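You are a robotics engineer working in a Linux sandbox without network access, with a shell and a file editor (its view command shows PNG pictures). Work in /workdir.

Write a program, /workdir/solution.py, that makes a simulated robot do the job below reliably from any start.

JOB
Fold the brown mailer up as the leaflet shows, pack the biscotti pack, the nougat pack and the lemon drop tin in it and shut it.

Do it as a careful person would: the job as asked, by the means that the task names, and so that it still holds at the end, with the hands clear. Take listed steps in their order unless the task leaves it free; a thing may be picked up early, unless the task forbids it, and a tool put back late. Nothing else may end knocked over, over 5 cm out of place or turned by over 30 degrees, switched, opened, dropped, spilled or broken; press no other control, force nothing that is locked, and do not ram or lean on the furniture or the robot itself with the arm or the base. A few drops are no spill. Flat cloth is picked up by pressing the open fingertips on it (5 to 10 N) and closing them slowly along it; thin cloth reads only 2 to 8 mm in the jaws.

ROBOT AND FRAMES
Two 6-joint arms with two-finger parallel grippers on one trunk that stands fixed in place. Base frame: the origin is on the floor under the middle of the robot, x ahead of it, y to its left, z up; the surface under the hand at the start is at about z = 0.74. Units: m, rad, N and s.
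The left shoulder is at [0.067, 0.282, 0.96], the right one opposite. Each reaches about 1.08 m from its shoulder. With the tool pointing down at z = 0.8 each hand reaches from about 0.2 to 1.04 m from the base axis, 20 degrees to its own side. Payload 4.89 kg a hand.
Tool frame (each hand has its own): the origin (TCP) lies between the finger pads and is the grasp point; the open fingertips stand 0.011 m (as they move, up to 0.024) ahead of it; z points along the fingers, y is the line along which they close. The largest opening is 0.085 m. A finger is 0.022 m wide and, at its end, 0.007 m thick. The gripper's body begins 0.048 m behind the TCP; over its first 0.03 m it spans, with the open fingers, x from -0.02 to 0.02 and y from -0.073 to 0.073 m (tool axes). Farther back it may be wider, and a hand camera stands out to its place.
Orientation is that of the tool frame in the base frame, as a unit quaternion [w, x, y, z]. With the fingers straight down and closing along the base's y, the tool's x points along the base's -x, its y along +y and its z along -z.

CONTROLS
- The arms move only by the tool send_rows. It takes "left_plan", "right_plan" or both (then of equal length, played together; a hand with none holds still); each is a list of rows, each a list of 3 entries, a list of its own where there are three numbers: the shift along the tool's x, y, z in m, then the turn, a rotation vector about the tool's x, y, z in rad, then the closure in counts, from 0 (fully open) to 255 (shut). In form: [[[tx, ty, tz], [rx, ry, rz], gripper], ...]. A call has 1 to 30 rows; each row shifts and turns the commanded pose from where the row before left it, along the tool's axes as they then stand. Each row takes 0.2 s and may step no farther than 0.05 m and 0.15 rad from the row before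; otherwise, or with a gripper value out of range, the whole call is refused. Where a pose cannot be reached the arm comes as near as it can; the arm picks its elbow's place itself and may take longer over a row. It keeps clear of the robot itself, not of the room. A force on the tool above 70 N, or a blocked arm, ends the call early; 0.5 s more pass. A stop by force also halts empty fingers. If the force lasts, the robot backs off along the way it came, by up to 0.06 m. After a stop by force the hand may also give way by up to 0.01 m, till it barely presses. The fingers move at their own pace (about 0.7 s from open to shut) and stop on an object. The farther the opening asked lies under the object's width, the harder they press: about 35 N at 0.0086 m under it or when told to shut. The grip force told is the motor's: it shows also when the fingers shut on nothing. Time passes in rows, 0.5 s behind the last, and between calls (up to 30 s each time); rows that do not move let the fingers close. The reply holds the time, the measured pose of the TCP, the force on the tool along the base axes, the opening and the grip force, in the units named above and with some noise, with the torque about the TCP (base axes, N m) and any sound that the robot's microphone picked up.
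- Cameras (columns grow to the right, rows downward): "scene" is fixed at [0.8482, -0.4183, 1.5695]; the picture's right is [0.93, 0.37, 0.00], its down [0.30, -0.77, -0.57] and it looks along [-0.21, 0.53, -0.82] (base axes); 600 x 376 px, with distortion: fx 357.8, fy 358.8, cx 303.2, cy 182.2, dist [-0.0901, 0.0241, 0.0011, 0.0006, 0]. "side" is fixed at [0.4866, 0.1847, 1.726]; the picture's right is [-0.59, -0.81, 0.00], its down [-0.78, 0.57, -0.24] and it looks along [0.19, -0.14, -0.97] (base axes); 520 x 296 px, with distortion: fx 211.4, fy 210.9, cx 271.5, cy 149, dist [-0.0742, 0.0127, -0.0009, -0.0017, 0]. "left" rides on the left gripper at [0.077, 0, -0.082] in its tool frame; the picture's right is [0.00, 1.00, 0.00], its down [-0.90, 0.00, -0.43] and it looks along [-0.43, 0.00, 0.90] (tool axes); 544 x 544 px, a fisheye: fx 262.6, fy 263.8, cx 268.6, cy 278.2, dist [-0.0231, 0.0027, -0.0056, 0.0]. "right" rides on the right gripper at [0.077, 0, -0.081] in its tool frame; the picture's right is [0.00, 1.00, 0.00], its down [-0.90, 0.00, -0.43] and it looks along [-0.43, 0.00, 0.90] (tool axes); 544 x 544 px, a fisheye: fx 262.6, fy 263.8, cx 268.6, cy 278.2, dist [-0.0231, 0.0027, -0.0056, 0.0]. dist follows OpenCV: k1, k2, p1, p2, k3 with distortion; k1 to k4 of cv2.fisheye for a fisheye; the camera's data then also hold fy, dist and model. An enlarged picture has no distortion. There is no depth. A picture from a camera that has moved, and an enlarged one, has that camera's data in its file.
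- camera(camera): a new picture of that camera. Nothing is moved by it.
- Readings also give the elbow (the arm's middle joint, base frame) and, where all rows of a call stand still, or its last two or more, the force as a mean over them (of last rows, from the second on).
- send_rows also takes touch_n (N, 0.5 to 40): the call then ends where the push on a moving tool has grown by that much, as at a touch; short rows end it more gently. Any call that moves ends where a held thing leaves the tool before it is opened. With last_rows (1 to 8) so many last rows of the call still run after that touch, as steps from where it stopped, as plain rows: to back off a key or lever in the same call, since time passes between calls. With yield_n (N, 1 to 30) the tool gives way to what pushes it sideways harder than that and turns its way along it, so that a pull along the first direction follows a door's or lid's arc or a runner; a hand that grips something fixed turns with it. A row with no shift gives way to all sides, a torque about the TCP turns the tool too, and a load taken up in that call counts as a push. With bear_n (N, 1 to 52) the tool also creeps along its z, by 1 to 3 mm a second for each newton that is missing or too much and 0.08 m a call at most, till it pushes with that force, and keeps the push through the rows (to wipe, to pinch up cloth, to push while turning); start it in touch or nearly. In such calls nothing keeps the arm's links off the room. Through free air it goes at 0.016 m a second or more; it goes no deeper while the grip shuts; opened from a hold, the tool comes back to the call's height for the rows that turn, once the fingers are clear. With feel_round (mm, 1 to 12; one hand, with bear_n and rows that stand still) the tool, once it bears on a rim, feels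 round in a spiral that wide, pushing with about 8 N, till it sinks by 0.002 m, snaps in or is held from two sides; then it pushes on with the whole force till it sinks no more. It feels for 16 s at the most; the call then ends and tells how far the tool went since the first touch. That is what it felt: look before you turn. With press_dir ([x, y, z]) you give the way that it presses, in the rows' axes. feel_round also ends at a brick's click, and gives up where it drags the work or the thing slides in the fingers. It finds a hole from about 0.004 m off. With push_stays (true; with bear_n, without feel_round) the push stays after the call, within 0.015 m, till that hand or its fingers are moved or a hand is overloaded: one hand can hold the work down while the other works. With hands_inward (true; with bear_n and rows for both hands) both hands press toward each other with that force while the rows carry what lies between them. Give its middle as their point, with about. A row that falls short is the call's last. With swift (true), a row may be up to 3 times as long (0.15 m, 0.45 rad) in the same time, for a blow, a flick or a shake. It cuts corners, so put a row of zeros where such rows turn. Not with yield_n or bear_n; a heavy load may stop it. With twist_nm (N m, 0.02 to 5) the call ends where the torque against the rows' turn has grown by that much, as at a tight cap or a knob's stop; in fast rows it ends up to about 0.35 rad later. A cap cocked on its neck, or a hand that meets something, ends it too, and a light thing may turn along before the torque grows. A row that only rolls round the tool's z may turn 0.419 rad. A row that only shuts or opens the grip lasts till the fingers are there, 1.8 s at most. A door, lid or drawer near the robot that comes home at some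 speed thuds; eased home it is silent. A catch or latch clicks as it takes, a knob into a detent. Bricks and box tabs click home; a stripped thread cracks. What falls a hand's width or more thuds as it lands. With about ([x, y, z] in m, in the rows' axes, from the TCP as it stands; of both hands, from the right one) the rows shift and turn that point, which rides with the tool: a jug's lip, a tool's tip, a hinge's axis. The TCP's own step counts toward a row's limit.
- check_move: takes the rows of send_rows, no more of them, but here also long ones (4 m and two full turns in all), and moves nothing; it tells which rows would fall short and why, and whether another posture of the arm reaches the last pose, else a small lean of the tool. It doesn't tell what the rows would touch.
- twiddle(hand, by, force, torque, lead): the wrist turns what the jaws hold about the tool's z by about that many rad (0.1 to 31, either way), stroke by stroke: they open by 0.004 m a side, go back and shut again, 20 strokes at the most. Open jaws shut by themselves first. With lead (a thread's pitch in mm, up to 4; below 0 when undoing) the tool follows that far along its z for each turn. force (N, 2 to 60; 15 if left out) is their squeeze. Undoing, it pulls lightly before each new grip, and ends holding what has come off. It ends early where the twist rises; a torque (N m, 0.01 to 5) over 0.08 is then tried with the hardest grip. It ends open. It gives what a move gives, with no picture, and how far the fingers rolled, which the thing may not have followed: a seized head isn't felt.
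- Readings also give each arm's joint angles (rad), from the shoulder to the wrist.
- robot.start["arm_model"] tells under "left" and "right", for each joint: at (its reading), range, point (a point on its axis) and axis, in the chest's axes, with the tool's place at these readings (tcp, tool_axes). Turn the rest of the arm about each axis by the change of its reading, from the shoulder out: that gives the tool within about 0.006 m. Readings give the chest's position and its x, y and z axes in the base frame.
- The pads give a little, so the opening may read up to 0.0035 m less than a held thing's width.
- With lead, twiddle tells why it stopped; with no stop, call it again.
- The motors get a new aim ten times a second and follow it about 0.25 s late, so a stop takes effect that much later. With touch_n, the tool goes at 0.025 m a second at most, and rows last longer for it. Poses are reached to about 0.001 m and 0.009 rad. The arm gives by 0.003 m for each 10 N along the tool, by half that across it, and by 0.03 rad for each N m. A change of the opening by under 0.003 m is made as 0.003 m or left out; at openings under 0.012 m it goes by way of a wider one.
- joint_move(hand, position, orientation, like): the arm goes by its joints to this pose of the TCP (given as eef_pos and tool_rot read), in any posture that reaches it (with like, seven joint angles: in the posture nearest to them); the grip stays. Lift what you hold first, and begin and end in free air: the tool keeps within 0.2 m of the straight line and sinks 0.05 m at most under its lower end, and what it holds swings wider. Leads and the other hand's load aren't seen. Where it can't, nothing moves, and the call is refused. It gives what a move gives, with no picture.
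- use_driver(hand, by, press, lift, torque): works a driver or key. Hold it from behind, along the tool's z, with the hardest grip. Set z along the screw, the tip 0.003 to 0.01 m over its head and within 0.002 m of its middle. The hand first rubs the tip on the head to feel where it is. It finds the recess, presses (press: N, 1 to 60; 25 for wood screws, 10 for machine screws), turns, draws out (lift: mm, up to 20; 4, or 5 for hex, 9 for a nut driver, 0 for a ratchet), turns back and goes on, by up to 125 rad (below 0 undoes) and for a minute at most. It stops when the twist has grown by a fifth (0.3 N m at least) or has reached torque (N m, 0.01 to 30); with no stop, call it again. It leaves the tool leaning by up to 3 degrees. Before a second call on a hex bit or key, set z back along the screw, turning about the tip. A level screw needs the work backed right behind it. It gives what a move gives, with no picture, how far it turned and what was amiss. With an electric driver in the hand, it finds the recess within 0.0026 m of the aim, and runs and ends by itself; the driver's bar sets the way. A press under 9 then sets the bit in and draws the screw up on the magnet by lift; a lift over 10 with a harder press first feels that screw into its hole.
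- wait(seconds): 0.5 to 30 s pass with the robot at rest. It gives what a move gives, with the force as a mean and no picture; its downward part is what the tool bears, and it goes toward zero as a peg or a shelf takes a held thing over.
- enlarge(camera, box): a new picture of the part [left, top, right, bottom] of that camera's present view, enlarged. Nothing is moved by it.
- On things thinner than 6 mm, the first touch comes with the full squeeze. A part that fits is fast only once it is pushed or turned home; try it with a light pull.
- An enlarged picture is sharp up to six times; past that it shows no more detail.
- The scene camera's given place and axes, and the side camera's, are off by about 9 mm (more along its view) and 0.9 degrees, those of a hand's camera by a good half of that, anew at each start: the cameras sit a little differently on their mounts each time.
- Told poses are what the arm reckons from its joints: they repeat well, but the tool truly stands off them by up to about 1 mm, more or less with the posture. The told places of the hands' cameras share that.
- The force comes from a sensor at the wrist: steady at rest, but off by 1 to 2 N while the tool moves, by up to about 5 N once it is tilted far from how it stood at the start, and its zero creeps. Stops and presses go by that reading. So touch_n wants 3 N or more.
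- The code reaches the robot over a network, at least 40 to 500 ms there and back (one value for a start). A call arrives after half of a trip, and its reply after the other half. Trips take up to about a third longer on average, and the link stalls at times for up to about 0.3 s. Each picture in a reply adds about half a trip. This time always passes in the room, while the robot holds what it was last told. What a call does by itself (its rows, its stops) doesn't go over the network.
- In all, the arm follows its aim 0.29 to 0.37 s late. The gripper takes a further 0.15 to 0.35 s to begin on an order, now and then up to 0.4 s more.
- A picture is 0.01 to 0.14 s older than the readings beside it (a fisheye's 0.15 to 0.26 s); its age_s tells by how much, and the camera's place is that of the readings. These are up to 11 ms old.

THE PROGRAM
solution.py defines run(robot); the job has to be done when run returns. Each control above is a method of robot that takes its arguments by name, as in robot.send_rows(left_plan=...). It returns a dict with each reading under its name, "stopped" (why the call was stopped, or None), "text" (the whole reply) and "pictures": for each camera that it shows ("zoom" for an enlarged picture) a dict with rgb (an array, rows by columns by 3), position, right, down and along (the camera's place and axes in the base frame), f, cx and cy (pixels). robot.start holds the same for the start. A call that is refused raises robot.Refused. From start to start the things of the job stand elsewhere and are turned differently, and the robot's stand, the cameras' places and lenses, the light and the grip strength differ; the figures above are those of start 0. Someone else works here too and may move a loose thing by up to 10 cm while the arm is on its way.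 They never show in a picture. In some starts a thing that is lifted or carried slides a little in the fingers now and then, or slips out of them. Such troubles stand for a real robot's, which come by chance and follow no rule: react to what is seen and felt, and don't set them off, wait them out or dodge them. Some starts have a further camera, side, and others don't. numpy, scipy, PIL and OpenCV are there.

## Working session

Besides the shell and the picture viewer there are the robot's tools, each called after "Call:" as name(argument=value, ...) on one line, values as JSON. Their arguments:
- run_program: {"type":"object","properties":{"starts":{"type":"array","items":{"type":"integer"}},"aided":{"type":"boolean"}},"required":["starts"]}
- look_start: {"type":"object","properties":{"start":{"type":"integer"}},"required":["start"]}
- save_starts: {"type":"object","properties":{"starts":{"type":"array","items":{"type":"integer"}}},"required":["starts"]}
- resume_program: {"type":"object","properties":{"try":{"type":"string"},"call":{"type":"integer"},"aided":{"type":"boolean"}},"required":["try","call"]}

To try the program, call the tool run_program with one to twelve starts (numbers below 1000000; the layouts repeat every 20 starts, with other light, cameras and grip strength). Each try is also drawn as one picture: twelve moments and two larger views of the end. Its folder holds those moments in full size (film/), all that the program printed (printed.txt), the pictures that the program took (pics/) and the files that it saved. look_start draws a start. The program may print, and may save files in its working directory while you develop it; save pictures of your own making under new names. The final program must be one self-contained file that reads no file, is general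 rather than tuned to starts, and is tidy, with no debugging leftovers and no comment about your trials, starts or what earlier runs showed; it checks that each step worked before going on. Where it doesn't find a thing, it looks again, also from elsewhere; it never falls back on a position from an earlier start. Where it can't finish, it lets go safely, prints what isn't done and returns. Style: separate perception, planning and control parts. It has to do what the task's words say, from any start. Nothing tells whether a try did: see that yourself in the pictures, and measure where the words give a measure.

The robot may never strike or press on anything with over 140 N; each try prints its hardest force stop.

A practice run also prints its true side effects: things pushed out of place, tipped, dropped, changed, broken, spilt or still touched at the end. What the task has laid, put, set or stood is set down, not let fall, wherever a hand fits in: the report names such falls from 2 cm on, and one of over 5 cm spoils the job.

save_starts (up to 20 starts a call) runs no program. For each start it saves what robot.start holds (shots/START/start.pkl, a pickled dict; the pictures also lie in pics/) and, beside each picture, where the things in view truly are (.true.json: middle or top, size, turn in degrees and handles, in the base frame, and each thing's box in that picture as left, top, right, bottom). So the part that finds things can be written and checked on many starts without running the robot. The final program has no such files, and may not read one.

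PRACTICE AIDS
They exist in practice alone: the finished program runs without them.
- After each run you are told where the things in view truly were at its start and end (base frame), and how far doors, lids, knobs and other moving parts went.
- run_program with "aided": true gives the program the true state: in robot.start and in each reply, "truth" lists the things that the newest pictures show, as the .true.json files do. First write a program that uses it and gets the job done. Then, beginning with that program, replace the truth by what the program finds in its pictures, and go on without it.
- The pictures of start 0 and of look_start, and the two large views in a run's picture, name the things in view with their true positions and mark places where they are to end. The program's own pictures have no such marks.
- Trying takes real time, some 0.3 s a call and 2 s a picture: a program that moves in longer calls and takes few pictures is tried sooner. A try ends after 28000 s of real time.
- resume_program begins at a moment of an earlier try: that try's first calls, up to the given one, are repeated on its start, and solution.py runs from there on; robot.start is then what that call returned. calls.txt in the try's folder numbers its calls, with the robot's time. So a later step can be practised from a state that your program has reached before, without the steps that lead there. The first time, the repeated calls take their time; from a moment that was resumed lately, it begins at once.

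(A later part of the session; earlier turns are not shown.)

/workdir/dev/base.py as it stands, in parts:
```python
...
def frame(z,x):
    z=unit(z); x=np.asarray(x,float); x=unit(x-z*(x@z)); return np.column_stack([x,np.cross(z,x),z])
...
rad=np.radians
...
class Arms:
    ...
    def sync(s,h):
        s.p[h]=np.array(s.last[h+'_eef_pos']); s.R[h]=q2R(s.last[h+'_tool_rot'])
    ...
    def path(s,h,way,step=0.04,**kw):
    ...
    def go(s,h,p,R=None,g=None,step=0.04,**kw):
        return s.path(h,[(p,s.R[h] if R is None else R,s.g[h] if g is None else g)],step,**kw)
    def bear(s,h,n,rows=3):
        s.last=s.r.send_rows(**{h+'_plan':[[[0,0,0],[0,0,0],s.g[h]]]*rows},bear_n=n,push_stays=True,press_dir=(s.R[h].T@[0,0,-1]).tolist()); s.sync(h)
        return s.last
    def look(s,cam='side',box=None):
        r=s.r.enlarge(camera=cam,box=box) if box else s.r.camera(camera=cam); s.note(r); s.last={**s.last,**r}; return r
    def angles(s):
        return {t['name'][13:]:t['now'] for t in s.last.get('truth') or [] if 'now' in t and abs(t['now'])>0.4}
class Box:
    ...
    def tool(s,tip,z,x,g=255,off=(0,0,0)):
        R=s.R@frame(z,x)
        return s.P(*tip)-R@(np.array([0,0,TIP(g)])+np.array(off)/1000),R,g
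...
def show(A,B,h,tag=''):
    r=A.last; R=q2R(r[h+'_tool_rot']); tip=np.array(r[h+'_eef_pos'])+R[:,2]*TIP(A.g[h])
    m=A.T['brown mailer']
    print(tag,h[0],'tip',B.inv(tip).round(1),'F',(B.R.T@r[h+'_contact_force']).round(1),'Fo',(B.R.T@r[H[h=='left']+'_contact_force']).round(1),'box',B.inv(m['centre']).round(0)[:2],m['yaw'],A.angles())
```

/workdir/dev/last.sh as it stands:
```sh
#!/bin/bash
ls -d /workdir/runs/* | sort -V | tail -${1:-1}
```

Call:
run_program(starts=[14], aided=true)

```text
start 14: the program ran to its end; ended at 38 s after 23 calls; force stops 0; side effects: treat box is still touched; picture: runs/010_start14/film.png
truly, at the start (base frame, m): brown mailer middle [0.603, -0.061, 0.741], turned -94.0 degrees; biscotti pack middle [0.499, 0.212, 0.751], turned -28.0 degrees; brown mailer inside top [0.607, -0.061, 0.743], turned -94.0 degrees; nougat pack middle [0.679, 0.192, 0.749], turned -55.0 degrees; lemon drop tin middle [0.482, -0.339, 0.75], turned 53.0 degrees; brown mailer left inner wall middle [0.617, 0.13, 0.741], turned to 0.0 degrees (shut 90.0, open 0.0); brown mailer left wall top middle [0.614, 0.098, 0.741], turned to 0.0 degrees (shut 90.0, open 0.0); brown mailer left outer wall middle [0.612, 0.066, 0.741], turned to -0.0 degrees (shut 90.0, open 0.0); brown mailer left back ear middle [0.693, 0.052, 0.741], turned to 0.0 degrees (shut 90.0, open 0.0); brown mailer right inner wall middle [0.59, -0.252, 0.741], turned to 0.0 degrees (shut 90.0, open 0.0); brown mailer left front ear middle [0.53, 0.063, 0.741], turned to -0.0 degrees (shut 90.0, open 0.0); brown mailer right wall top middle [0.592, -0.221, 0.741], turned to 0.0 degrees (shut 90.0, open 0.0); brown mailer right outer wall middle [0.594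, -0.188, 0.741], turned to -0.0 degrees (shut 90.0, open 0.0); brown mailer right back ear middle [0.676, -0.185, 0.741], turned to 0.0 degrees (shut 90.0, open 0.0); brown mailer left lid wing middle [0.775, 0.035, 0.741], turned to 0.0 degrees (shut 90.0, open 0.0); brown mailer right front ear middle [0.513, -0.174, 0.741], turned to -0.0 degrees (shut 90.0, open 0.0)
truly, at the end (base frame, m): brown mailer middle [0.61, -0.06, 0.741], turned -93.0 degrees; biscotti pack middle [0.499, 0.212, 0.751], turned -28.0 degrees; brown mailer inside top [0.614, -0.061, 0.743], turned -93.0 degrees; nougat pack middle [0.679, 0.192, 0.749], turned -55.0 degrees; lemon drop tin middle [0.482, -0.339, 0.75], turned 53.0 degrees; brown mailer front wall middle [0.527, -0.056, 0.742], turned to 1.2 degrees (shut 90.0, open 0.0); brown mailer left outer wall middle [0.617, 0.067, 0.742], turned to 0.1 degrees (shut 90.0, open 0.0); brown mailer back wall middle [0.693, -0.065, 0.742], turned to 0.0 degrees (shut 90.0, open 0.0); brown mailer left front ear middle [0.535, 0.062, 0.742], turned to 0.0 degrees (shut 90.0, open 0.0); brown mailer left back ear middle [0.698, 0.054, 0.742], turned to 0.1 degrees (shut 90.0, open 0.0); brown mailer left wall top middle [0.619, 0.099, 0.742], turned to -0.0 degrees (shut 90.0, open 0.0); brown mailer left inner wall middle [0.62, 0.131, 0.742], turned to -0.0 degrees (shut 90.0, open 0.0); brown mailer right front ear middle [0.522, -0.175, 0.742], turned to 0.0 degrees (shut 90.0, open 0.0); brown mailer lid middle [0.774, -0.069, 0.742], turned to -0.0 degrees (shut 90.0, open 0.0); brown mailer right outer wall middle [0.603, -0.188, 0.742], turned to 0.1 degrees (shut 90.0, open 0.0); brown mailer left lid wing middle [0.781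, 0.039, 0.742], turned to 0.0 degrees (shut 90.0, open 0.0)
truly, parts that move: brown mailer left inner wall turns from 90 (shut) to 0 (open) degrees: 0 at the start, 0 to 0 on the way, -0 at the end; brown mailer left wall top turns from 90 (shut) to 0 (open) degrees: 0 at the start, 0 to 0 on the way, -0 at the end; brown mailer left outer wall turns from 90 (shut) to 0 (open) degrees: -0 at the start, -0 to 0.1 on the way, 0.1 at the end; brown mailer left back ear turns from 90 (shut) to 0 (open) degrees: 0 at the start, 0 to 0.1 on the way, 0.1 at the end; brown mailer right inner wall turns from 90 (shut) to 0 (open) degrees: 0 at the start, 0 to 0 on the way, 0 at the end; brown mailer left front ear turns from 90 (shut) to 0 (open) degrees: -0 at the start, -0 to -0 on the way, 0 at the end; brown mailer right wall top turns from 90 (shut) to 0 (open) degrees: 0 at the start, 0 to 0 on the way, 0 at the end; brown mailer right outer wall turns from 90 (shut) to 0 (open) degrees: -0 at the start, -0 to 0.1 on the way, 0.1 at the end
```

```bash
cd /workdir; cat $(dev/last.sh)/log.txt
```

```text
bear l tip [-29.8  -4.7   6.1] F [-0.  -8.1 33.4] Fo [ 0.  -0.4  0.5] box [0. 0.] -94.0 {}
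table r tip [ -24.7 -126.9   -0.2] F [ 1.1 -0.1  3.5] Fo [-0.1 -8.6 36.3] box [0. 0.] -94.0 {}
bear rad 9.0 perp -1.6 r tip [ -24.4 -120.5   -0.1] F [ 0.5 -9.   1.6] Fo [-0.8 -2.5 33.7] box [0. 0.] -94.0 {}
a3 rad 11.2 perp 0.9 r tip [ -24.4 -120.5    1.1] F [  1.8 -11.2  -0.7] Fo [-0.9 -1.9 33.6] box [0. 0.] -94.0 {'front wall': 1.2}
a7 rad 3.2 perp 1.7 r tip [ -24.4 -118.7    6. ] F [-0.4 -3.2 -1.6] Fo [-1.3 -0.9 33.8] box [0. 0.] -94.0 {'front wall': 2.2}
table r tip [ -25.  -119.5    2. ] F [-0.7 -2.   0. ] Fo [-1.3 -0.6 33.7] box [-0.  3.] -94.0 {}
bear rad 14.3 perp -0.7 r tip [ -25.1 -117.8    1.3] F [ -0.  -14.3   0.7] Fo [-1.8  1.7 34.9] box [-0.  3.] -94.0 {}
a3 rad 15.7 perp 1.2 r tip [ -25.2 -116.5    4. ] F [  1.  -15.8  -0.5] Fo [-1.8  3.8 34.5] box [-0.  3.] -94.0 {'front wall': 2.6}
a7 rad 0.4 perp -0.3 r tip [ -25.2 -108.2    9.3] F [ 0.4 -0.4  0.3] Fo [-2.1  3.9 34.9] box [-0.  3.] -94.0 {'front wall': 1.2}
back rad -0.0 perp -0.2 r tip [ -24.9 -123.8    8.8] F [-0.8  0.   0.2] Fo [-1.8  4.3 34.5] box [-1.  7.] -93.0 {'front wall': 1.2}
5s rad -0.4 perp -0.3 r tip [ -25.  -123.6    8.9] F [-0.9  0.4  0.3] Fo [-2.2  3.8 35.1] box [-1.  7.] -93.0 {'front wall': 1.2}
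```

```bash
cd /workdir; cat dev/base.py > solution.py; cat >> solution.py <<'EOF'
def run(robot):
    A=Arms(robot); B=Box(A)
    h='right'
    zl=[0.55,-0.45,-0.75]
    A.go('left',*B.tool((-30,15,100),zl,[-1,-1,0]))
    A.go('left',*B.tool((-30,15,12),zl,[-1,-1,0]))
    r=A.go('left',A.p['left']+[0,0,-0.02],touch_n=4)
    r=A.bear('left',40); show(A,B,'left','bear')
    X=-25
    def fw(): return A.angles().get('front wall',0)
    def sh(tag):
        F=-B.R.T@A.last['right_contact_force']; a=rad(fw())
        show(A,B,h,f'{tag} rad {F[1]*np.cos(a)-F[2]*np.sin(a):.1f} perp {F[1]*np.sin(a)+F[2]*np.cos(a):.1f}')
    for tilt,F in ((8,9),(8,13)):
        zr=[0,np.tan(rad(tilt)),-1]; xr=[1,0,0]
        def T(y,z):
            R=frame(zr,xr); s=-np.sign(R[1,1])
            return B.tool((X,y,z),zr,xr,g=0,off=(0,s*42.6,0))
        A.go(h,*T(-135,50)); A.go(h,*T(-116,8))
        A.look('scene',[240,180,340,270])
        A.go(h,A.p[h]+[0,0,-0.02],touch_n=3); show(A,B,h,'table')
        A.go(h,A.p[h]+B.R@[0,0.002,0.0002])
        d=(A.R[h].T@B.R@[0,1,0]).tolist()
        A.last=robot.send_rows(right_plan=[[[0,0,0],[0,0,0],0]]*4,bear_n=F,press_dir=d,push_stays=True); A.sync(h); sh('bear')
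        a0=0
        for a in (3,7,12,17,23,30,37,45):
            m=rad((a+a0)/2); n=2; s=0.0576*rad(a-a0)/n; a0=a
            d=(A.R[h].T@B.R@[0,np.cos(m),-np.sin(m)]).tolist()
            A.last=robot.send_rows(right_plan=[[(A.R[h].T@B.R@[0,s*np.sin(m),s*np.cos(m)]).tolist(),[0,0,0],0]]*n,bear_n=F,press_dir=d,push_stays=True); A.sync(h); sh(f'a{a}')
            if fw()<a/3: break
        if fw()>10: break
    A.look('scene',[240,180,340,270])
    A.go(h,A.p[h]+B.R@[0,-0.03,0.0]); sh('back')
    A.last=robot.wait(seconds=5); sh('5s')
    if fw()<5: return
    A.go(h,A.p[h]+B.R@[0,-0.03,0.05])
    zr,xr=[0,0,-1],[0,-1,0]
    A.go('right',*B.tool((X,-140,60),zr,xr))
    for a in (45,60,75,90):
        z=max(1,min(57.6*np.sin(rad(fw()))-6,35))
        y=-54-11-(57.6*np.cos(rad(a)))
        A.go('right',*B.tool((X,-140,z),zr,xr))
        A.go('right',*B.tool((X,y,z),zr,xr),step=0.01); sh(f'a{a}')
        A.go('right',A.p['right']+B.R@[0,-0.04,0]); sh('back')
    A.last=robot.wait(seconds=5); sh('5s')
    A.last=robot.wait(seconds=20); sh('20s')
    A.look('scene',[220,150,380,300])
EOF
```

```text
(no output)
```

Call:
run_program(starts=[14], aided=true)

```text
start 14: the program ran to its end; ended at 102 s after 49 calls; force stops 0; side effects: treat box is still touched; picture: runs/011_start14/film.png
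truly, at the start (base frame, m): brown mailer middle [0.603, -0.061, 0.741], turned -94.0 degrees; biscotti pack middle [0.499, 0.212, 0.751], turned -28.0 degrees; brown mailer inside top [0.607, -0.061, 0.743], turned -94.0 degrees; nougat pack middle [0.679, 0.192, 0.749], turned -55.0 degrees; lemon drop tin middle [0.482, -0.339, 0.75], turned 53.0 degrees; brown mailer left inner wall middle [0.617, 0.13, 0.741], turned to 0.0 degrees (shut 90.0, open 0.0); brown mailer left wall top middle [0.614, 0.098, 0.741], turned to 0.0 degrees (shut 90.0, open 0.0); brown mailer left outer wall middle [0.612, 0.066, 0.741], turned to -0.0 degrees (shut 90.0, open 0.0); brown mailer left back ear middle [0.693, 0.052, 0.741], turned to 0.0 degrees (shut 90.0, open 0.0); brown mailer right inner wall middle [0.59, -0.252, 0.741], turned to 0.0 degrees (shut 90.0, open 0.0); brown mailer left front ear middle [0.53, 0.063, 0.741], turned to -0.0 degrees (shut 90.0, open 0.0); brown mailer right wall top middle [0.592, -0.221, 0.741], turned to 0.0 degrees (shut 90.0, open 0.0); brown mailer right outer wall middle [0.594, -0.188, 0.741], turned to -0.0 degrees (shut 90.0, open 0.0); brown mailer right back ear middle [0.676, -0.185, 0.741], turned to 0.0 degrees (shut 90.0, open 0.0); brown mailer left lid wing middle [0.775, 0.035, 0.741], turned to 0.0 degrees (shut 90.0, open 0.0); brown mailer right front ear middle [0.513, -0.174, 0.741], turned to -0.0 degrees (shut 90.0, open 0.0)
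truly, at the end (base frame, m): brown mailer middle [0.632, -0.062, 0.741], turned -91.0 degrees; biscotti pack middle [0.499, 0.212, 0.751], turned -28.0 degrees; brown mailer inside top [0.636, -0.062, 0.743], turned -91.0 degrees; nougat pack middle [0.679, 0.192, 0.749], turned -54.0 degrees; lemon drop tin middle [0.482, -0.339, 0.75], turned 53.0 degrees; brown mailer front wall middle [0.553, -0.06, 0.756], turned to 30.3 degrees (shut 90.0, open 0.0); brown mailer left outer wall middle [0.635, 0.066, 0.742], turned to 0.2 degrees (shut 90.0, open 0.0); brown mailer back wall middle [0.715, -0.063, 0.742], turned to 0.0 degrees (shut 90.0, open 0.0); brown mailer left front ear middle [0.557, 0.058, 0.755], turned to 0.0 degrees (shut 90.0, open 0.0); brown mailer left back ear middle [0.716, 0.055, 0.742], turned to 0.1 degrees (shut 90.0, open 0.0); brown mailer left wall top middle [0.636, 0.098, 0.742], turned to 0.1 degrees (shut 90.0, open 0.0); brown mailer left inner wall middle [0.636, 0.13, 0.742], turned to 0.0 degrees (shut 90.0, open 0.0); brown mailer right front ear middle [0.552, -0.179, 0.755], turned to 0.0 degrees (shut 90.0, open 0.0); brown mailer lid middle [0.797, -0.065, 0.742], turned to -0.0 degrees (shut 90.0, open 0.0); brown mailer left lid wing middle [0.799, 0.043, 0.742], turned to 0.0 degrees (shut 90.0, open 0.0); brown mailer right outer wall middle [0.63, -0.189, 0.742], turned to 0.3 degrees (shut 90.0, open 0.0)
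truly, parts that move: brown mailer left inner wall turns from 90 (shut) to 0 (open) degrees: 0 at the start, 0 to 0 on the way, 0 at the end; brown mailer left wall top turns from 90 (shut) to 0 (open) degrees: 0 at the start, 0 to 0.1 on the way, 0.1 at the end; brown mailer left outer wall turns from 90 (shut) to 0 (open) degrees: -0 at the start, -0 to 0.2 on the way, 0.2 at the end; brown mailer left back ear turns from 90 (shut) to 0 (open) degrees: 0 at the start, 0 to 0.1 on the way, 0.1 at the end; brown mailer right inner wall turns from 90 (shut) to 0 (open) degrees: 0 at the start, 0 to 0 on the way, 0 at the end; brown mailer left front ear turns from 90 (shut) to 0 (open) degrees: -0 at the start, -0 to -0 on the way, 0 at the end; brown mailer right wall top turns from 90 (shut) to 0 (open) degrees: 0 at the start, 0 to 0 on the way, 0 at the end; brown mailer right outer wall turns from 90 (shut) to 0 (open) degrees: -0 at the start, -0 to 0.3 on the way, 0.3 at the end
```

```bash
cd /workdir; cat $(dev/last.sh)/log.txt
```

```text
bear l tip [-29.7  15.1   6.2] F [ 0.1 -9.3 38.8] Fo [ 0.  -0.1  0.8] box [0. 0.] -94.0 {}
table r tip [-24.5 -73.7   6.2] F [-0.6 -0.8  0.4] Fo [ 0.2 -9.7 41.4] box [0. 0.] -94.0 {}
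bear rad 6.1 perp -1.6 r tip [-24.4 -68.4   6. ] F [-0.5 -6.1  1.6] Fo [ 0.1 -9.3 41.1] box [0. 0.] -94.0 {}
a3 rad 7.3 perp 1.1 r tip [-24.6 -67.8   8.4] F [-0.3 -7.3 -0.8] Fo [ 0.1 -7.5 39.8] box [0. 0.] -94.0 {'front wall': 2.3}
a7 rad 7.2 perp 2.9 r tip [-24.5 -67.1  12.4] F [ 0.2 -7.5 -2.2] Fo [-0.1 -7.6 40.1] box [0. 0.] -94.0 {'front wall': 5.8}
a12 rad 6.2 perp 4.3 r tip [-24.5 -65.8  17.3] F [-0.4 -6.8 -3.1] Fo [-0.6 -6.5 40.3] box [0. 0.] -94.0 {'front wall': 10.7}
a17 rad 8.3 perp 5.1 r tip [-24.4 -64.5  21.1] F [-0.2 -9.3 -2.8] Fo [-0.3 -5.9 39.9] box [0. 0.] -94.0 {'front wall': 14.6}
a23 rad 0.9 perp 0.3 r tip [-24.8 -59.5  28.7] F [ 0.1 -0.9 -0.3] Fo [-0.3 -5.5 39.8] box [0. 0.] -94.0 {'front wall': 2.5}
table r tip [-24.6 -70.7   6.3] F [-0.2 -0.2  0.5] Fo [-0.3 -5.6 39.7] box [-0.  2.] -94.0 {'front wall': 2.5}
bear rad 11.5 perp -1.0 r tip [-25.  -65.5   5.8] F [  0.7 -11.5   1.4] Fo [-0.5 -1.8 39. ] box [-0.  2.] -94.0 {'front wall': 2.1}
a3 rad 13.5 perp 1.1 r tip [-24.9 -65.2   8.5] F [  0.  -13.5   0. ] Fo [-0.5 -1.  38.7] box [-0.  2.] -94.0 {'front wall': 4.5}
a7 rad 13.1 perp 2.3 r tip [-25.  -64.7  12.5] F [  0.  -13.3  -0.3] Fo [ 0.  -0.4 41.1] box [-0.  2.] -94.0 {'front wall': 8.6}
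a12 rad 12.0 perp 3.8 r tip [-25.  -63.6  17.5] F [ -0.4 -12.6  -0.9] Fo [ 0.  -0.4 40.9] box [-0.  2.] -94.0 {'front wall': 13.7}
a17 rad 10.9 perp 4.5 r tip [-24.8 -62.4  22.1] F [ -0.6 -11.8  -0.9] Fo [-0.1 -0.4 41.4] box [-0.  2.] -94.0 {'front wall': 18.3}
a23 rad 12.6 perp 6.1 r tip [-24.7 -60.5  27.1] F [ -0.1 -13.9  -0.5] Fo [ 0.3 -0.1 40.9] box [-0.  2.] -94.0 {'front wall': 23.8}
a30 rad 11.7 perp 5.4 r tip [-25.1 -56.3  35.3] F [  1.1 -12.8   1.8] Fo [-0.   0.2 40.7] box [-0.  2.] -94.0 {'front wall': 32.8}
a37 rad 10.3 perp 5.4 r tip [-24.9 -51.6  41.5] F [  0.6 -11.3   2.6] Fo [ 0.1  0.3 40.8] box [-0.  2.] -94.0 {'front wall': 40.7}
a45 rad 9.7 perp 5.7 r tip [-25.  -46.2  47.3] F [  1.3 -10.7   3.5] Fo [-0.   0.4 40.7] box [-0.  2.] -94.0 {'front wall': 48.6}
back rad -0.3 perp -0.2 r tip [-24.8 -71.8  45.6] F [-0.   0.4  0.1] Fo [ 0.2 -0.2 41.7] box [-0.  4.] -94.0 {'front wall': 21.5}
5s rad -0.3 perp -0.5 r tip [-24.7 -71.5  45.1] F [-0.1  0.5  0.3] Fo [ 0.2 -0.1 41.3] box [-0.  4.] -94.0 {'front wall': 21.5}
a45 rad 29.3 perp 1.4 r tip [ -24.8 -109.5   14.5] F [  1.  -27.5  10.1] Fo [-1.   8.9 36.1] box [-1.  9.] -93.0 {'front wall': 23.0}
back rad -0.3 perp -0.3 r tip [ -25.  -140.2   12.3] F [-0.2  0.4  0.2] Fo [-2.   4.7 40.2] box [-1.  9.] -93.0 {'front wall': 22.7}
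a60 rad 40.7 perp 1.7 r tip [ -24.3 -101.4   17.7] F [  4.2 -37.   17. ] Fo [-4.4 17.4 37.9] box [-1. 16.] -93.0 {'front wall': 27.1}
back rad -0.3 perp 0.3 r tip [ -25.3 -127.7   13.4] F [-0.1  0.2 -0.4] Fo [-4.8 15.4 40. ] box [-1. 16.] -93.0 {'front wall': 22.5}
a75 rad 52.4 perp 3.9 r tip [-24.4 -89.6  20.1] F [  6.4 -46.1  25.2] Fo [-5.6 20.6 39.6] box [-2. 26.] -92.0 {'front wall': 32.9}
back rad -0.2 perp 0.2 r tip [ -24.9 -114.6   13.7] F [-0.3  0.1 -0.2] Fo [-6.  15.2 40. ] box [-2. 24.] -92.0 {'front wall': 23.4}
a90 rad 5.2 perp 4.1 r tip [-24.8 -61.5  15.6] F [-1.1 -5.9  3. ] Fo [-5.7 15.4 41.1] box [-2. 30.] -91.0 {'front wall': 65.2}
back rad 0.1 perp -0.2 r tip [-25.2 -99.4  14.8] F [-0.6 -0.   0.2] Fo [-5.9 15.9 39.5] box [-2. 30.] -91.0 {'front wall': 30.3}
5s rad 0.3 perp 0.0 r tip [ -25.6 -100.    14.5] F [-0.6 -0.2  0.1] Fo [-5.6 14.8 40.4] box [-2. 30.] -91.0 {'front wall': 30.3}
20s rad 0.0 perp 0.0 r tip [ -25.6 -100.    14.5] F [-0.2 -0.   0. ] Fo [-5.  12.4 40.7] box [-2. 30.] -91.0 {'front wall': 30.3}
```

```bash
cd /workdir; python3 -c "import mujoco" 2>&1 | tail -1; pip list 2>/dev/null | head -40 | tr -s ' \n' ' '; cat dev/base.py > solution.py; cat >> solution.py <<'EOF'
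def run(robot):
    A=Arms(robot); A.look('scene',[220,150,380,300]); B=Box(A)
    h='right'
    zl=[0.55,-0.45,-0.75]
    A.go('left',A.p['left']+[0,0,0.02])
    A.go('left',*B.tool((-30,30,14),zl,[-1,-1,0]))
    r=A.go('left',A.p['left']+[0,0,-0.02],touch_n=4)
    r=A.bear('left',30); show(A,B,'left','bear')
    def fw(): return A.angles().get('front wall',0)
    def sh(tag):
        F=-B.R.T@A.last['right_contact_force']; a=rad(fw())
        show(A,B,h,f'{tag} rad {F[1]*np.cos(a)-F[2]*np.sin(a):.1f} perp {F[1]*np.sin(a)+F[2]*np.cos(a):.1f}')
    zr,xr=[0,0,-1],[0,-1,0]; X=20
    def at(a):
        a_=rad(a)
        if a<=90: return B.tool((X,-54-57.6*np.cos(a_)-1.4*np.sin(a_)-11,1.4+57.6*np.sin(a_)-12),zr,xr)
        return B.tool((X,-54-45.6*np.cos(a_)-1.4*np.sin(a_)-11,1.4+45.6*np.sin(a_)-1.4*np.cos(a_)),zr,xr)
    A.go(h,*B.tool((X,-135,15),zr,xr))
    for a in (70,90,105,120,135,150,165,175):
        a0=fw()
        A.path(h,[at(b) for b in np.r_[np.arange(a0-3,a,8),a]]); sh(f'a{a}')
        a1=fw()
        A.path(h,[at(b) for b in np.arange(a,a0-8,-10)]); sh('back')
    A.last=robot.wait(seconds=20); sh('20s')
    A.look('scene',[220,150,380,300])
    a0=fw()
    for b in (a0+10,a0+20,a0+30,a0+45):
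        A.path(h,[at(c) for c in np.linspace(fw(),b,4)]); sh('again')
EOF
```

```text
(no output)
```

Call:
resume_program(try="runs/011_start14", call=48, aided=true)

```text
start 14: the program ran to its end; ended at 191 s after 28 calls; force stops 0; side effects: treat box is still touched; picture: runs/012_start14/film.png
truly, at the start (base frame, m): brown mailer middle [0.603, -0.061, 0.741], turned -94.0 degrees; biscotti pack middle [0.499, 0.212, 0.751], turned -28.0 degrees; brown mailer inside top [0.607, -0.061, 0.743], turned -94.0 degrees; nougat pack middle [0.679, 0.192, 0.749], turned -55.0 degrees; lemon drop tin middle [0.482, -0.339, 0.75], turned 53.0 degrees; brown mailer left inner wall middle [0.617, 0.13, 0.741], turned to 0.0 degrees (shut 90.0, open 0.0); brown mailer left wall top middle [0.614, 0.098, 0.741], turned to 0.0 degrees (shut 90.0, open 0.0); brown mailer left outer wall middle [0.612, 0.066, 0.741], turned to -0.0 degrees (shut 90.0, open 0.0); brown mailer left back ear middle [0.693, 0.052, 0.741], turned to 0.0 degrees (shut 90.0, open 0.0); brown mailer right inner wall middle [0.59, -0.252, 0.741], turned to 0.0 degrees (shut 90.0, open 0.0); brown mailer left front ear middle [0.53, 0.063, 0.741], turned to -0.0 degrees (shut 90.0, open 0.0); brown mailer right wall top middle [0.592, -0.221, 0.741], turned to 0.0 degrees (shut 90.0, open 0.0); brown mailer right outer wall middle [0.594, -0.188, 0.741], turned to -0.0 degrees (shut 90.0, open 0.0); brown mailer right back ear middle [0.676, -0.185, 0.741], turned to 0.0 degrees (shut 90.0, open 0.0); brown mailer left lid wing middle [0.775, 0.035, 0.741], turned to 0.0 degrees (shut 90.0, open 0.0); brown mailer right front ear middle [0.513, -0.174, 0.741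], turned to -0.0 degrees (shut 90.0, open 0.0)
truly, at the end (base frame, m): brown mailer middle [0.656, -0.066, 0.741], turned -91.0 degrees; biscotti pack middle [0.499, 0.212, 0.751], turned -28.0 degrees; brown mailer inside top [0.66, -0.066, 0.743], turned -91.0 degrees; nougat pack middle [0.687, 0.197, 0.749], turned -46.0 degrees; lemon drop tin middle [0.482, -0.339, 0.75], turned 53.0 degrees; brown mailer front wall middle [0.577, -0.065, 0.756], turned to 30.0 degrees (shut 90.0, open 0.0); brown mailer left outer wall middle [0.659, 0.061, 0.742], turned to 0.1 degrees (shut 90.0, open 0.0); brown mailer back wall middle [0.739, -0.068, 0.741], turned to 0.0 degrees (shut 90.0, open 0.0); brown mailer left back ear middle [0.74, 0.05, 0.742], turned to 0.1 degrees (shut 90.0, open 0.0); brown mailer left front ear middle [0.581, 0.054, 0.755], turned to 0.0 degrees (shut 90.0, open 0.0); brown mailer right front ear middle [0.576, -0.183, 0.755], turned to 0.0 degrees (shut 90.0, open 0.0); brown mailer left wall top middle [0.659, 0.093, 0.742], turned to 0.1 degrees (shut 90.0, open 0.0); brown mailer left inner wall middle [0.66, 0.125, 0.742], turned to 0.0 degrees (shut 90.0, open 0.0); brown mailer lid middle [0.82, -0.07, 0.741], turned to -0.0 degrees (shut 90.0, open 0.0); brown mailer right outer wall middle [0.653, -0.194, 0.742], turned to 0.1 degrees (shut 90.0, open 0.0); brown mailer left lid wing middle [0.823, 0.038, 0.742], turned to 0.0 degrees (shut 90.0, open 0.0)
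truly, parts that move: brown mailer left inner wall turns from 90 (shut) to 0 (open) degrees: 0 at the start, 0 to 0 on the way, 0 at the end; brown mailer left wall top turns from 90 (shut) to 0 (open) degrees: 0 at the start, 0 to 0.1 on the way, 0.1 at the end; brown mailer left outer wall turns from 90 (shut) to 0 (open) degrees: -0 at the start, -0 to 0.2 on the way, 0.1 at the end; brown mailer left back ear turns from 90 (shut) to 0 (open) degrees: 0 at the start, 0 to 0.1 on the way, 0.1 at the end; brown mailer right inner wall turns from 90 (shut) to 0 (open) degrees: 0 at the start, 0 to 0 on the way, 0 at the end; brown mailer left front ear turns from 90 (shut) to 0 (open) degrees: -0 at the start, -0 to -0 on the way, 0 at the end; brown mailer right wall top turns from 90 (shut) to 0 (open) degrees: 0 at the start, 0 to 0 on the way, -0 at the end; brown mailer right outer wall turns from 90 (shut) to 0 (open) degrees: -0 at the start, -0 to 0.3 on the way, 0.1 at the end
```

```bash
cd /workdir; cat $(dev/last.sh)/log.txt
```

```text
bear l tip [-26.7  20.5   5.9] F [-0.3 -8.7 30.4] Fo [ 0.1 -0.1 -0.2] box [ 4. 23.] -91.0 {'front wall': 30.1}
a70 rad -0.1 perp 0.3 r tip [ 20.2 -87.   43.5] F [-0.2 -0.  -0.3] Fo [-0.  -8.6 30.2] box [ 4. 23.] -91.0 {'front wall': 30.1}
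back rad 0.4 perp -0.0 r tip [  19.7 -115.6   18.7] F [ 0.1 -0.3  0.2] Fo [-0.2 -8.3 30.3] box [ 4. 23.] -91.0 {'front wall': 30.1}
a90 rad 0.6 perp 0.4 r tip [ 20.2 -66.3  47.6] F [-0.2 -0.7  0. ] Fo [-0.1 -8.4 30.3] box [ 4. 23.] -91.0 {'front wall': 30.1}
back rad 0.3 perp 0.3 r tip [  19.9 -115.3   18.3] F [-0.3 -0.4 -0.1] Fo [-0.1 -8.  30.1] box [ 4. 23.] -91.0 {'front wall': 30.1}
a105 rad 0.1 perp 0.1 r tip [ 19.9 -54.3  45.2] F [-0.3 -0.1  0. ] Fo [ 0.1 -8.1 30.7] box [ 4. 23.] -91.0 {'front wall': 30.1}
back rad 0.4 perp -0.3 r tip [  19.7 -118.2   13.3] F [-0.2 -0.2  0.5] Fo [ 0.1 -7.9 30.3] box [ 4. 23.] -91.0 {'front wall': 30.1}
a120 rad 0.9 perp -0.1 r tip [ 20.3 -43.   41.1] F [-0.4 -0.7  0.5] Fo [ 0.2 -7.4 30.1] box [ 4. 23.] -91.0 {'front wall': 30.1}
back rad 0.2 perp -0.5 r tip [  20.1 -115.7   17.9] F [-0.3  0.1  0.5] Fo [ 0.3 -7.4 30.1] box [ 4. 23.] -91.0 {'front wall': 30.1}
a135 rad 0.2 perp -0.1 r tip [ 19.8 -32.9  33.7] F [-0.3 -0.1  0.2] Fo [-1.4 -7.1 29.9] box [ 4. 24.] -91.0 {'front wall': 30.1}
back rad -0.1 perp -0.8 r tip [  19.9 -117.9   13.2] F [-0.   0.5  0.6] Fo [-1.3 -6.9 30.1] box [ 4. 24.] -91.0 {'front wall': 30.1}
a150 rad -0.1 perp 0.0 r tip [ 20.4 -25.6  24.9] F [-0.6  0.1 -0.1] Fo [-1.2 -6.5 29.4] box [ 4. 24.] -91.0 {'front wall': 30.1}
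back rad 0.3 perp -1.0 r tip [  19.8 -114.6   17.3] F [-0.7  0.2  1. ] Fo [-1.2 -6.1 29. ] box [ 4. 24.] -91.0 {'front wall': 30.1}
a165 rad 0.1 perp -0.5 r tip [ 20.3 -20.6  13.6] F [-0.2  0.2  0.5] Fo [-1.  -6.  29.6] box [ 4. 24.] -91.0 {'front wall': 30.1}
back rad 0.2 perp -0.3 r tip [  20.  -117.7   12.9] F [-0.3 -0.   0.4] Fo [-0.9 -6.1 29.8] box [ 4. 24.] -91.0 {'front wall': 30.1}
a175 rad 0.3 perp 0.1 r tip [ 20.  -19.    5.1] F [-0.4 -0.3  0.1] Fo [-0.8 -5.5 29.8] box [ 4. 24.] -91.0 {'front wall': 30.1}
back rad -0.1 perp 0.0 r tip [  20.4 -116.7   12.6] F [-0.1  0.1 -0.1] Fo [-0.9 -5.4 29.6] box [ 4. 24.] -91.0 {'front wall': 30.1}
20s rad 0.1 perp -0.0 r tip [  20.2 -116.9   12.6] F [-0.2 -0.1  0.1] Fo [-0.5 -4.5 29.4] box [ 4. 24.] -91.0 {'front wall': 30.0}
again rad -0.1 perp 0.3 r tip [  20.4 -109.2   25.2] F [-0.1 -0.1 -0.3] Fo [-0.5 -4.3 29.3] box [ 4. 24.] -91.0 {'front wall': 30.0}
again rad 0.2 perp 0.5 r tip [  19.9 -102.    32.1] F [-0.1 -0.4 -0.3] Fo [-0.3 -4.2 29.1] box [ 4. 24.] -91.0 {'front wall': 30.0}
again rad 0.1 perp 0.3 r tip [ 19.5 -94.   37.7] F [-0.2 -0.2 -0.2] Fo [-0.3 -4.7 29.7] box [ 4. 24.] -91.0 {'front wall': 30.0}
again rad 0.3 perp 0.2 r tip [ 20.  -80.4  43.8] F [-0.4 -0.3  0. ] Fo [-0.  -4.6 29.3] box [ 4. 24.] -91.0 {'front wall': 30.0}
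```

```bash
cd /workdir; python3 - <<'EOF'
s=open('solution.py').read()
s=s.replace("    A.go('left',A.p['left']+[0,0,0.02])\n","    show(A,B,'left','start')\n    A.go('left',A.p['left']+[0,0,0.02],step=0.004); show(A,B,'left','up'); A.sync('left'); B=Box(A)\n")
s=s.replace("    r=A.go('left',A.p['left']+[0,0,-0.02],touch_n=4)\n","    show(A,B,'left','over')\n    r=A.go('left',A.p['left']+[0,0,-0.02],touch_n=4); show(A,B,'left','touch')\n")
s=s.replace("    def fw()","    B=Box(A)\n    def fw()")
open('solution.py','w').write(s)
EOF
```

```text
(no output)
```

Call:
resume_program(try="runs/011_start14", call=48, aided=true)

```text
start 14: the program ran to its end; ended at 183 s after 28 calls; force stops 0; side effects: treat box is still touched; treat box front is still touched; picture: runs/013_start14/film.png
truly, at the start (base frame, m): brown mailer middle [0.603, -0.061, 0.741], turned -94.0 degrees; biscotti pack middle [0.499, 0.212, 0.751], turned -28.0 degrees; brown mailer inside top [0.607, -0.061, 0.743], turned -94.0 degrees; nougat pack middle [0.679, 0.192, 0.749], turned -55.0 degrees; lemon drop tin middle [0.482, -0.339, 0.75], turned 53.0 degrees; brown mailer left inner wall middle [0.617, 0.13, 0.741], turned to 0.0 degrees (shut 90.0, open 0.0); brown mailer left wall top middle [0.614, 0.098, 0.741], turned to 0.0 degrees (shut 90.0, open 0.0); brown mailer left outer wall middle [0.612, 0.066, 0.741], turned to -0.0 degrees (shut 90.0, open 0.0); brown mailer left back ear middle [0.693, 0.052, 0.741], turned to 0.0 degrees (shut 90.0, open 0.0); brown mailer right inner wall middle [0.59, -0.252, 0.741], turned to 0.0 degrees (shut 90.0, open 0.0); brown mailer left front ear middle [0.53, 0.063, 0.741], turned to -0.0 degrees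 (shut 90.0, open 0.0); brown mailer right wall top middle [0.592, -0.221, 0.741], turned to 0.0 degrees (shut 90.0, open 0.0); brown mailer right outer wall middle [0.594, -0.188, 0.741], turned to -0.0 degrees (shut 90.0, open 0.0); brown mailer right back ear middle [0.676, -0.185, 0.741], turned to 0.0 degrees (shut 90.0, open 0.0); brown mailer left lid wing middle [0.775, 0.035, 0.741], turned to 0.0 degrees (shut 90.0, open 0.0); brown mailer right front ear middle [0.513, -0.174, 0.741], turned to -0.0 degrees (shut 90.0, open 0.0)
truly, at the end (base frame, m): brown mailer middle [0.625, -0.065, 0.741], turned -91.0 degrees; biscotti pack middle [0.499, 0.212, 0.751], turned -28.0 degrees; brown mailer inside top [0.629, -0.065, 0.743], turned -91.0 degrees; nougat pack middle [0.679, 0.192, 0.749], turned -54.0 degrees; lemon drop tin middle [0.482, -0.339, 0.75], turned 53.0 degrees; brown mailer front wall middle [0.591, -0.065, 0.762], turned to 133.5 degrees (shut 90.0, open 0.0); brown mailer back wall middle [0.708, -0.067, 0.741], turned to 0.0 degrees (shut 90.0, open 0.0); brown mailer left back ear middle [0.709, 0.052, 0.742], turned to 0.1 degrees (shut 90.0, open 0.0); brown mailer left outer wall middle [0.627, 0.062, 0.742], turned to 0.0 degrees (shut 90.0, open 0.0); brown mailer right front ear middle [0.578, -0.178, 0.772], turned to -38.9 degrees (shut 90.0, open 0.0); brown mailer left front ear middle [0.581, 0.049, 0.772], turned to -38.9 degrees (shut 90.0, open 0.0); brown mailer left wall top middle [0.628, 0.095, 0.742], turned to 0.1 degrees (shut 90.0, open 0.0); brown mailer right outer wall middle [0.623, -0.193, 0.742], turned to 0.1 degrees (shut 90.0, open 0.0); brown mailer lid middle [0.79, -0.068, 0.741], turned to -0.0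 degrees (shut 90.0, open 0.0); brown mailer left lid wing middle [0.792, 0.04, 0.742], turned to 0.0 degrees (shut 90.0, open 0.0); brown mailer left inner wall middle [0.628, 0.126, 0.742], turned to 0.0 degrees (shut 90.0, open 0.0)
truly, parts that move: brown mailer left inner wall turns from 90 (shut) to 0 (open) degrees: 0 at the start, 0 to 0 on the way, 0 at the end; brown mailer left wall top turns from 90 (shut) to 0 (open) degrees: 0 at the start, 0 to 0.1 on the way, 0.1 at the end; brown mailer left outer wall turns from 90 (shut) to 0 (open) degrees: -0 at the start, -0 to 0.2 on the way, 0 at the end; brown mailer left back ear turns from 90 (shut) to 0 (open) degrees: 0 at the start, 0 to 0.1 on the way, 0.1 at the end; brown mailer right inner wall turns from 90 (shut) to 0 (open) degrees: 0 at the start, 0 to 0 on the way, 0 at the end; brown mailer left front ear turns from 90 (shut) to 0 (open) degrees: -0 at the start, -78.9 to -0 on the way, -38.9 at the end; brown mailer right wall top turns from 90 (shut) to 0 (open) degrees: 0 at the start, 0 to 0 on the way, -0 at the end; brown mailer right outer wall turns from 90 (shut) to 0 (open) degrees: -0 at the start, -0 to 0.3 on the way, 0.1 at the end
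```

```bash
cd /workdir; cat $(dev/last.sh)/log.txt
```

```text
start l tip [-33.1  -2.9   5.9] F [-4.3 12.6 40.7] Fo [-0.2 -0.   0. ] box [0. 0.] -91.0 {'front wall': 30.3}
up l tip [-28.7 -12.7   6.6] F [ 1.2  1.6 -0.6] Fo [-0.2  0.2 -0.2] box [ 3. -8.] -91.0 {'front wall': 30.2}
over l tip [-30.7  30.2  14.3] F [ 1.1  0.9 -0.7] Fo [ 0.2  0.2 -0.1] box [0. 0.] -91.0 {'front wall': 30.2}
touch l tip [-31.1  30.    6.1] F [1.  0.9 1. ] Fo [ 0.1 -0.1  0.1] box [0. 0.] -91.0 {'front wall': 30.2}
bear l tip [-31.1  30.1   6. ] F [-0.4 -7.7 30.2] Fo [-0.1 -0.2  0.3] box [0. 0.] -91.0 {'front wall': 30.2}
a70 rad 3.1 perp 3.7 r tip [ 20.5 -87.3  44.2] F [ 1.2 -4.6  1.6] Fo [-0.3 -6.7 29.8] box [0. 0.] -91.0 {'front wall': 68.9}
back rad 0.1 perp 0.1 r tip [  20.4 -115.7   18.6] F [-0.5 -0.1  0. ] Fo [-0.4 -6.9 30.3] box [0. 0.] -91.0 {'front wall': 33.8}
a90 rad 0.5 perp 3.7 r tip [ 20.2 -67.9  47.5] F [ 0.4 -3.7  0.4] Fo [ 0.1 -6.4 29.7] box [0. 0.] -91.0 {'front wall': 88.8}
back rad -0.1 perp 0.2 r tip [  20.1 -115.6   18.3] F [ 0.1 -0.1 -0.2] Fo [ 0.  -6.4 30.1] box [0. 0.] -91.0 {'front wall': 44.0}
a105 rad 0.8 perp 4.4 r tip [ 19.9 -56.2  46.5] F [-1.  -4.1  1.8] Fo [ 0.3 -5.9 30.3] box [0. 0.] -91.0 {'front wall': 102.8}
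back rad 0.0 perp -0.3 r tip [  20.6 -107.5   30.4] F [-0.2  0.2  0.2] Fo [-0.3 -5.8 30.2] box [0. 0.] -91.0 {'front wall': 51.8}
a120 rad 0.7 perp 4.4 r tip [ 20.3 -44.6  42.5] F [ 0.1 -3.5  2.7] Fo [ 0.6 -5.4 30.1] box [0. 0.] -91.0 {'front wall': 118.0}
back rad 0.3 perp -0.3 r tip [  20.  -103.2   33.6] F [0.7 0.1 0.4] Fo [-0.2 -5.1 29.7] box [0. 0.] -91.0 {'front wall': 60.1}
a135 rad -0.8 perp 3.9 r tip [ 20.4 -34.3  35.5] F [ 1.8 -3.4  2.1] Fo [ 0.3 -4.8 29.7] box [0. 0.] -91.0 {'front wall': 133.5}
back rad 0.0 perp -0.2 r tip [ 20.2 -99.9  36.8] F [-0.3  0.2  0.1] Fo [ 0.1 -4.9 29.8] box [0. 0.] -91.0 {'front wall': 68.7}
a150 rad -1.4 perp 13.8 r tip [ 20.2 -28.6  29.6] F [ 2.5 -9.5 10.2] Fo [ 0.6 -3.8 28.7] box [0. 0.] -91.0 {'front wall': 143.1, 'right front ear': -16.5, 'left front ear': -16.5}
back rad -0.1 perp -0.6 r tip [ 20.5 -86.2  43.5] F [-0.3  0.6  0. ] Fo [ 0.2 -4.3 29.5] box [-0.  1.] -91.0 {'front wall': 76.6, 'right front ear': -6.1, 'left front ear': -6.1}
a165 rad -1.4 perp 24.0 r tip [ 20.  -24.2  22.8] F [  1.8 -12.3  20.7] Fo [-1.7 -4.6 31.2] box [-0.  1.] -91.0 {'front wall': 152.6, 'right front ear': -45.3, 'left front ear': -45.3}
back rad -0.6 perp 0.0 r tip [ 20.4 -81.4  44.7] F [ 0.5  0.  -0.6] Fo [ 0.6 -3.7 29.4] box [-0.  1.] -91.0 {'front wall': 84.5, 'right front ear': -32.3, 'left front ear': -32.3}
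a175 rad -5.5 perp 28.4 r tip [ 20.2 -21.5  16.4] F [  2.5 -14.2  25.2] Fo [ 1.2 -1.9 27.9] box [-0.  1.] -91.0 {'front wall': 161.6, 'right front ear': -78.9, 'left front ear': -78.9}
back rad -0.2 perp -0.1 r tip [ 20.3 -71.5  46.3] F [-0.5  0.1 -0.2] Fo [ 0.7 -3.6 29.2] box [-0.  1.] -91.0 {'front wall': 90.2, 'right front ear': -38.9, 'left front ear': -38.9}
20s rad -0.1 perp 0.1 r tip [ 20.4 -71.4  46.3] F [-0.6 -0.1 -0.1] Fo [ 0.7 -2.8 29.4] box [-0.  1.] -91.0 {'front wall': 90.1, 'right front ear': -38.9, 'left front ear': -38.9}
again rad 0.0 perp 1.2 r tip [ 20.4 -58.8  46. ] F [-1.1 -1.2  0.2] Fo [ 0.9 -2.8 29.3] box [-0.  1.] -91.0 {'front wall': 98.2, 'right front ear': -38.9, 'left front ear': -38.9}
again rad 1.0 perp 1.6 r tip [ 19.9 -51.3  44.3] F [ 0.1 -1.2  1.4] Fo [ 0.7 -2.7 29.7] box [-0.  1.] -91.0 {'front wall': 107.9, 'right front ear': -38.9, 'left front ear': -38.9}
again rad -0.5 perp 2.4 r tip [ 19.9 -43.9  41.4] F [-1.2 -2.3  0.7] Fo [ 0.9 -2.8 29.6] box [-0.  1.] -91.0 {'front wall': 118.3, 'right front ear': -38.9, 'left front ear': -38.9}
again rad -0.7 perp 2.6 r tip [ 20.1 -34.1  34.6] F [ 0.7 -2.4  1.3] Fo [-0.7 -2.4 31.7] box [-0.  1.] -91.0 {'front wall': 133.5, 'right front ear': -38.9, 'left front ear': -38.9}
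```

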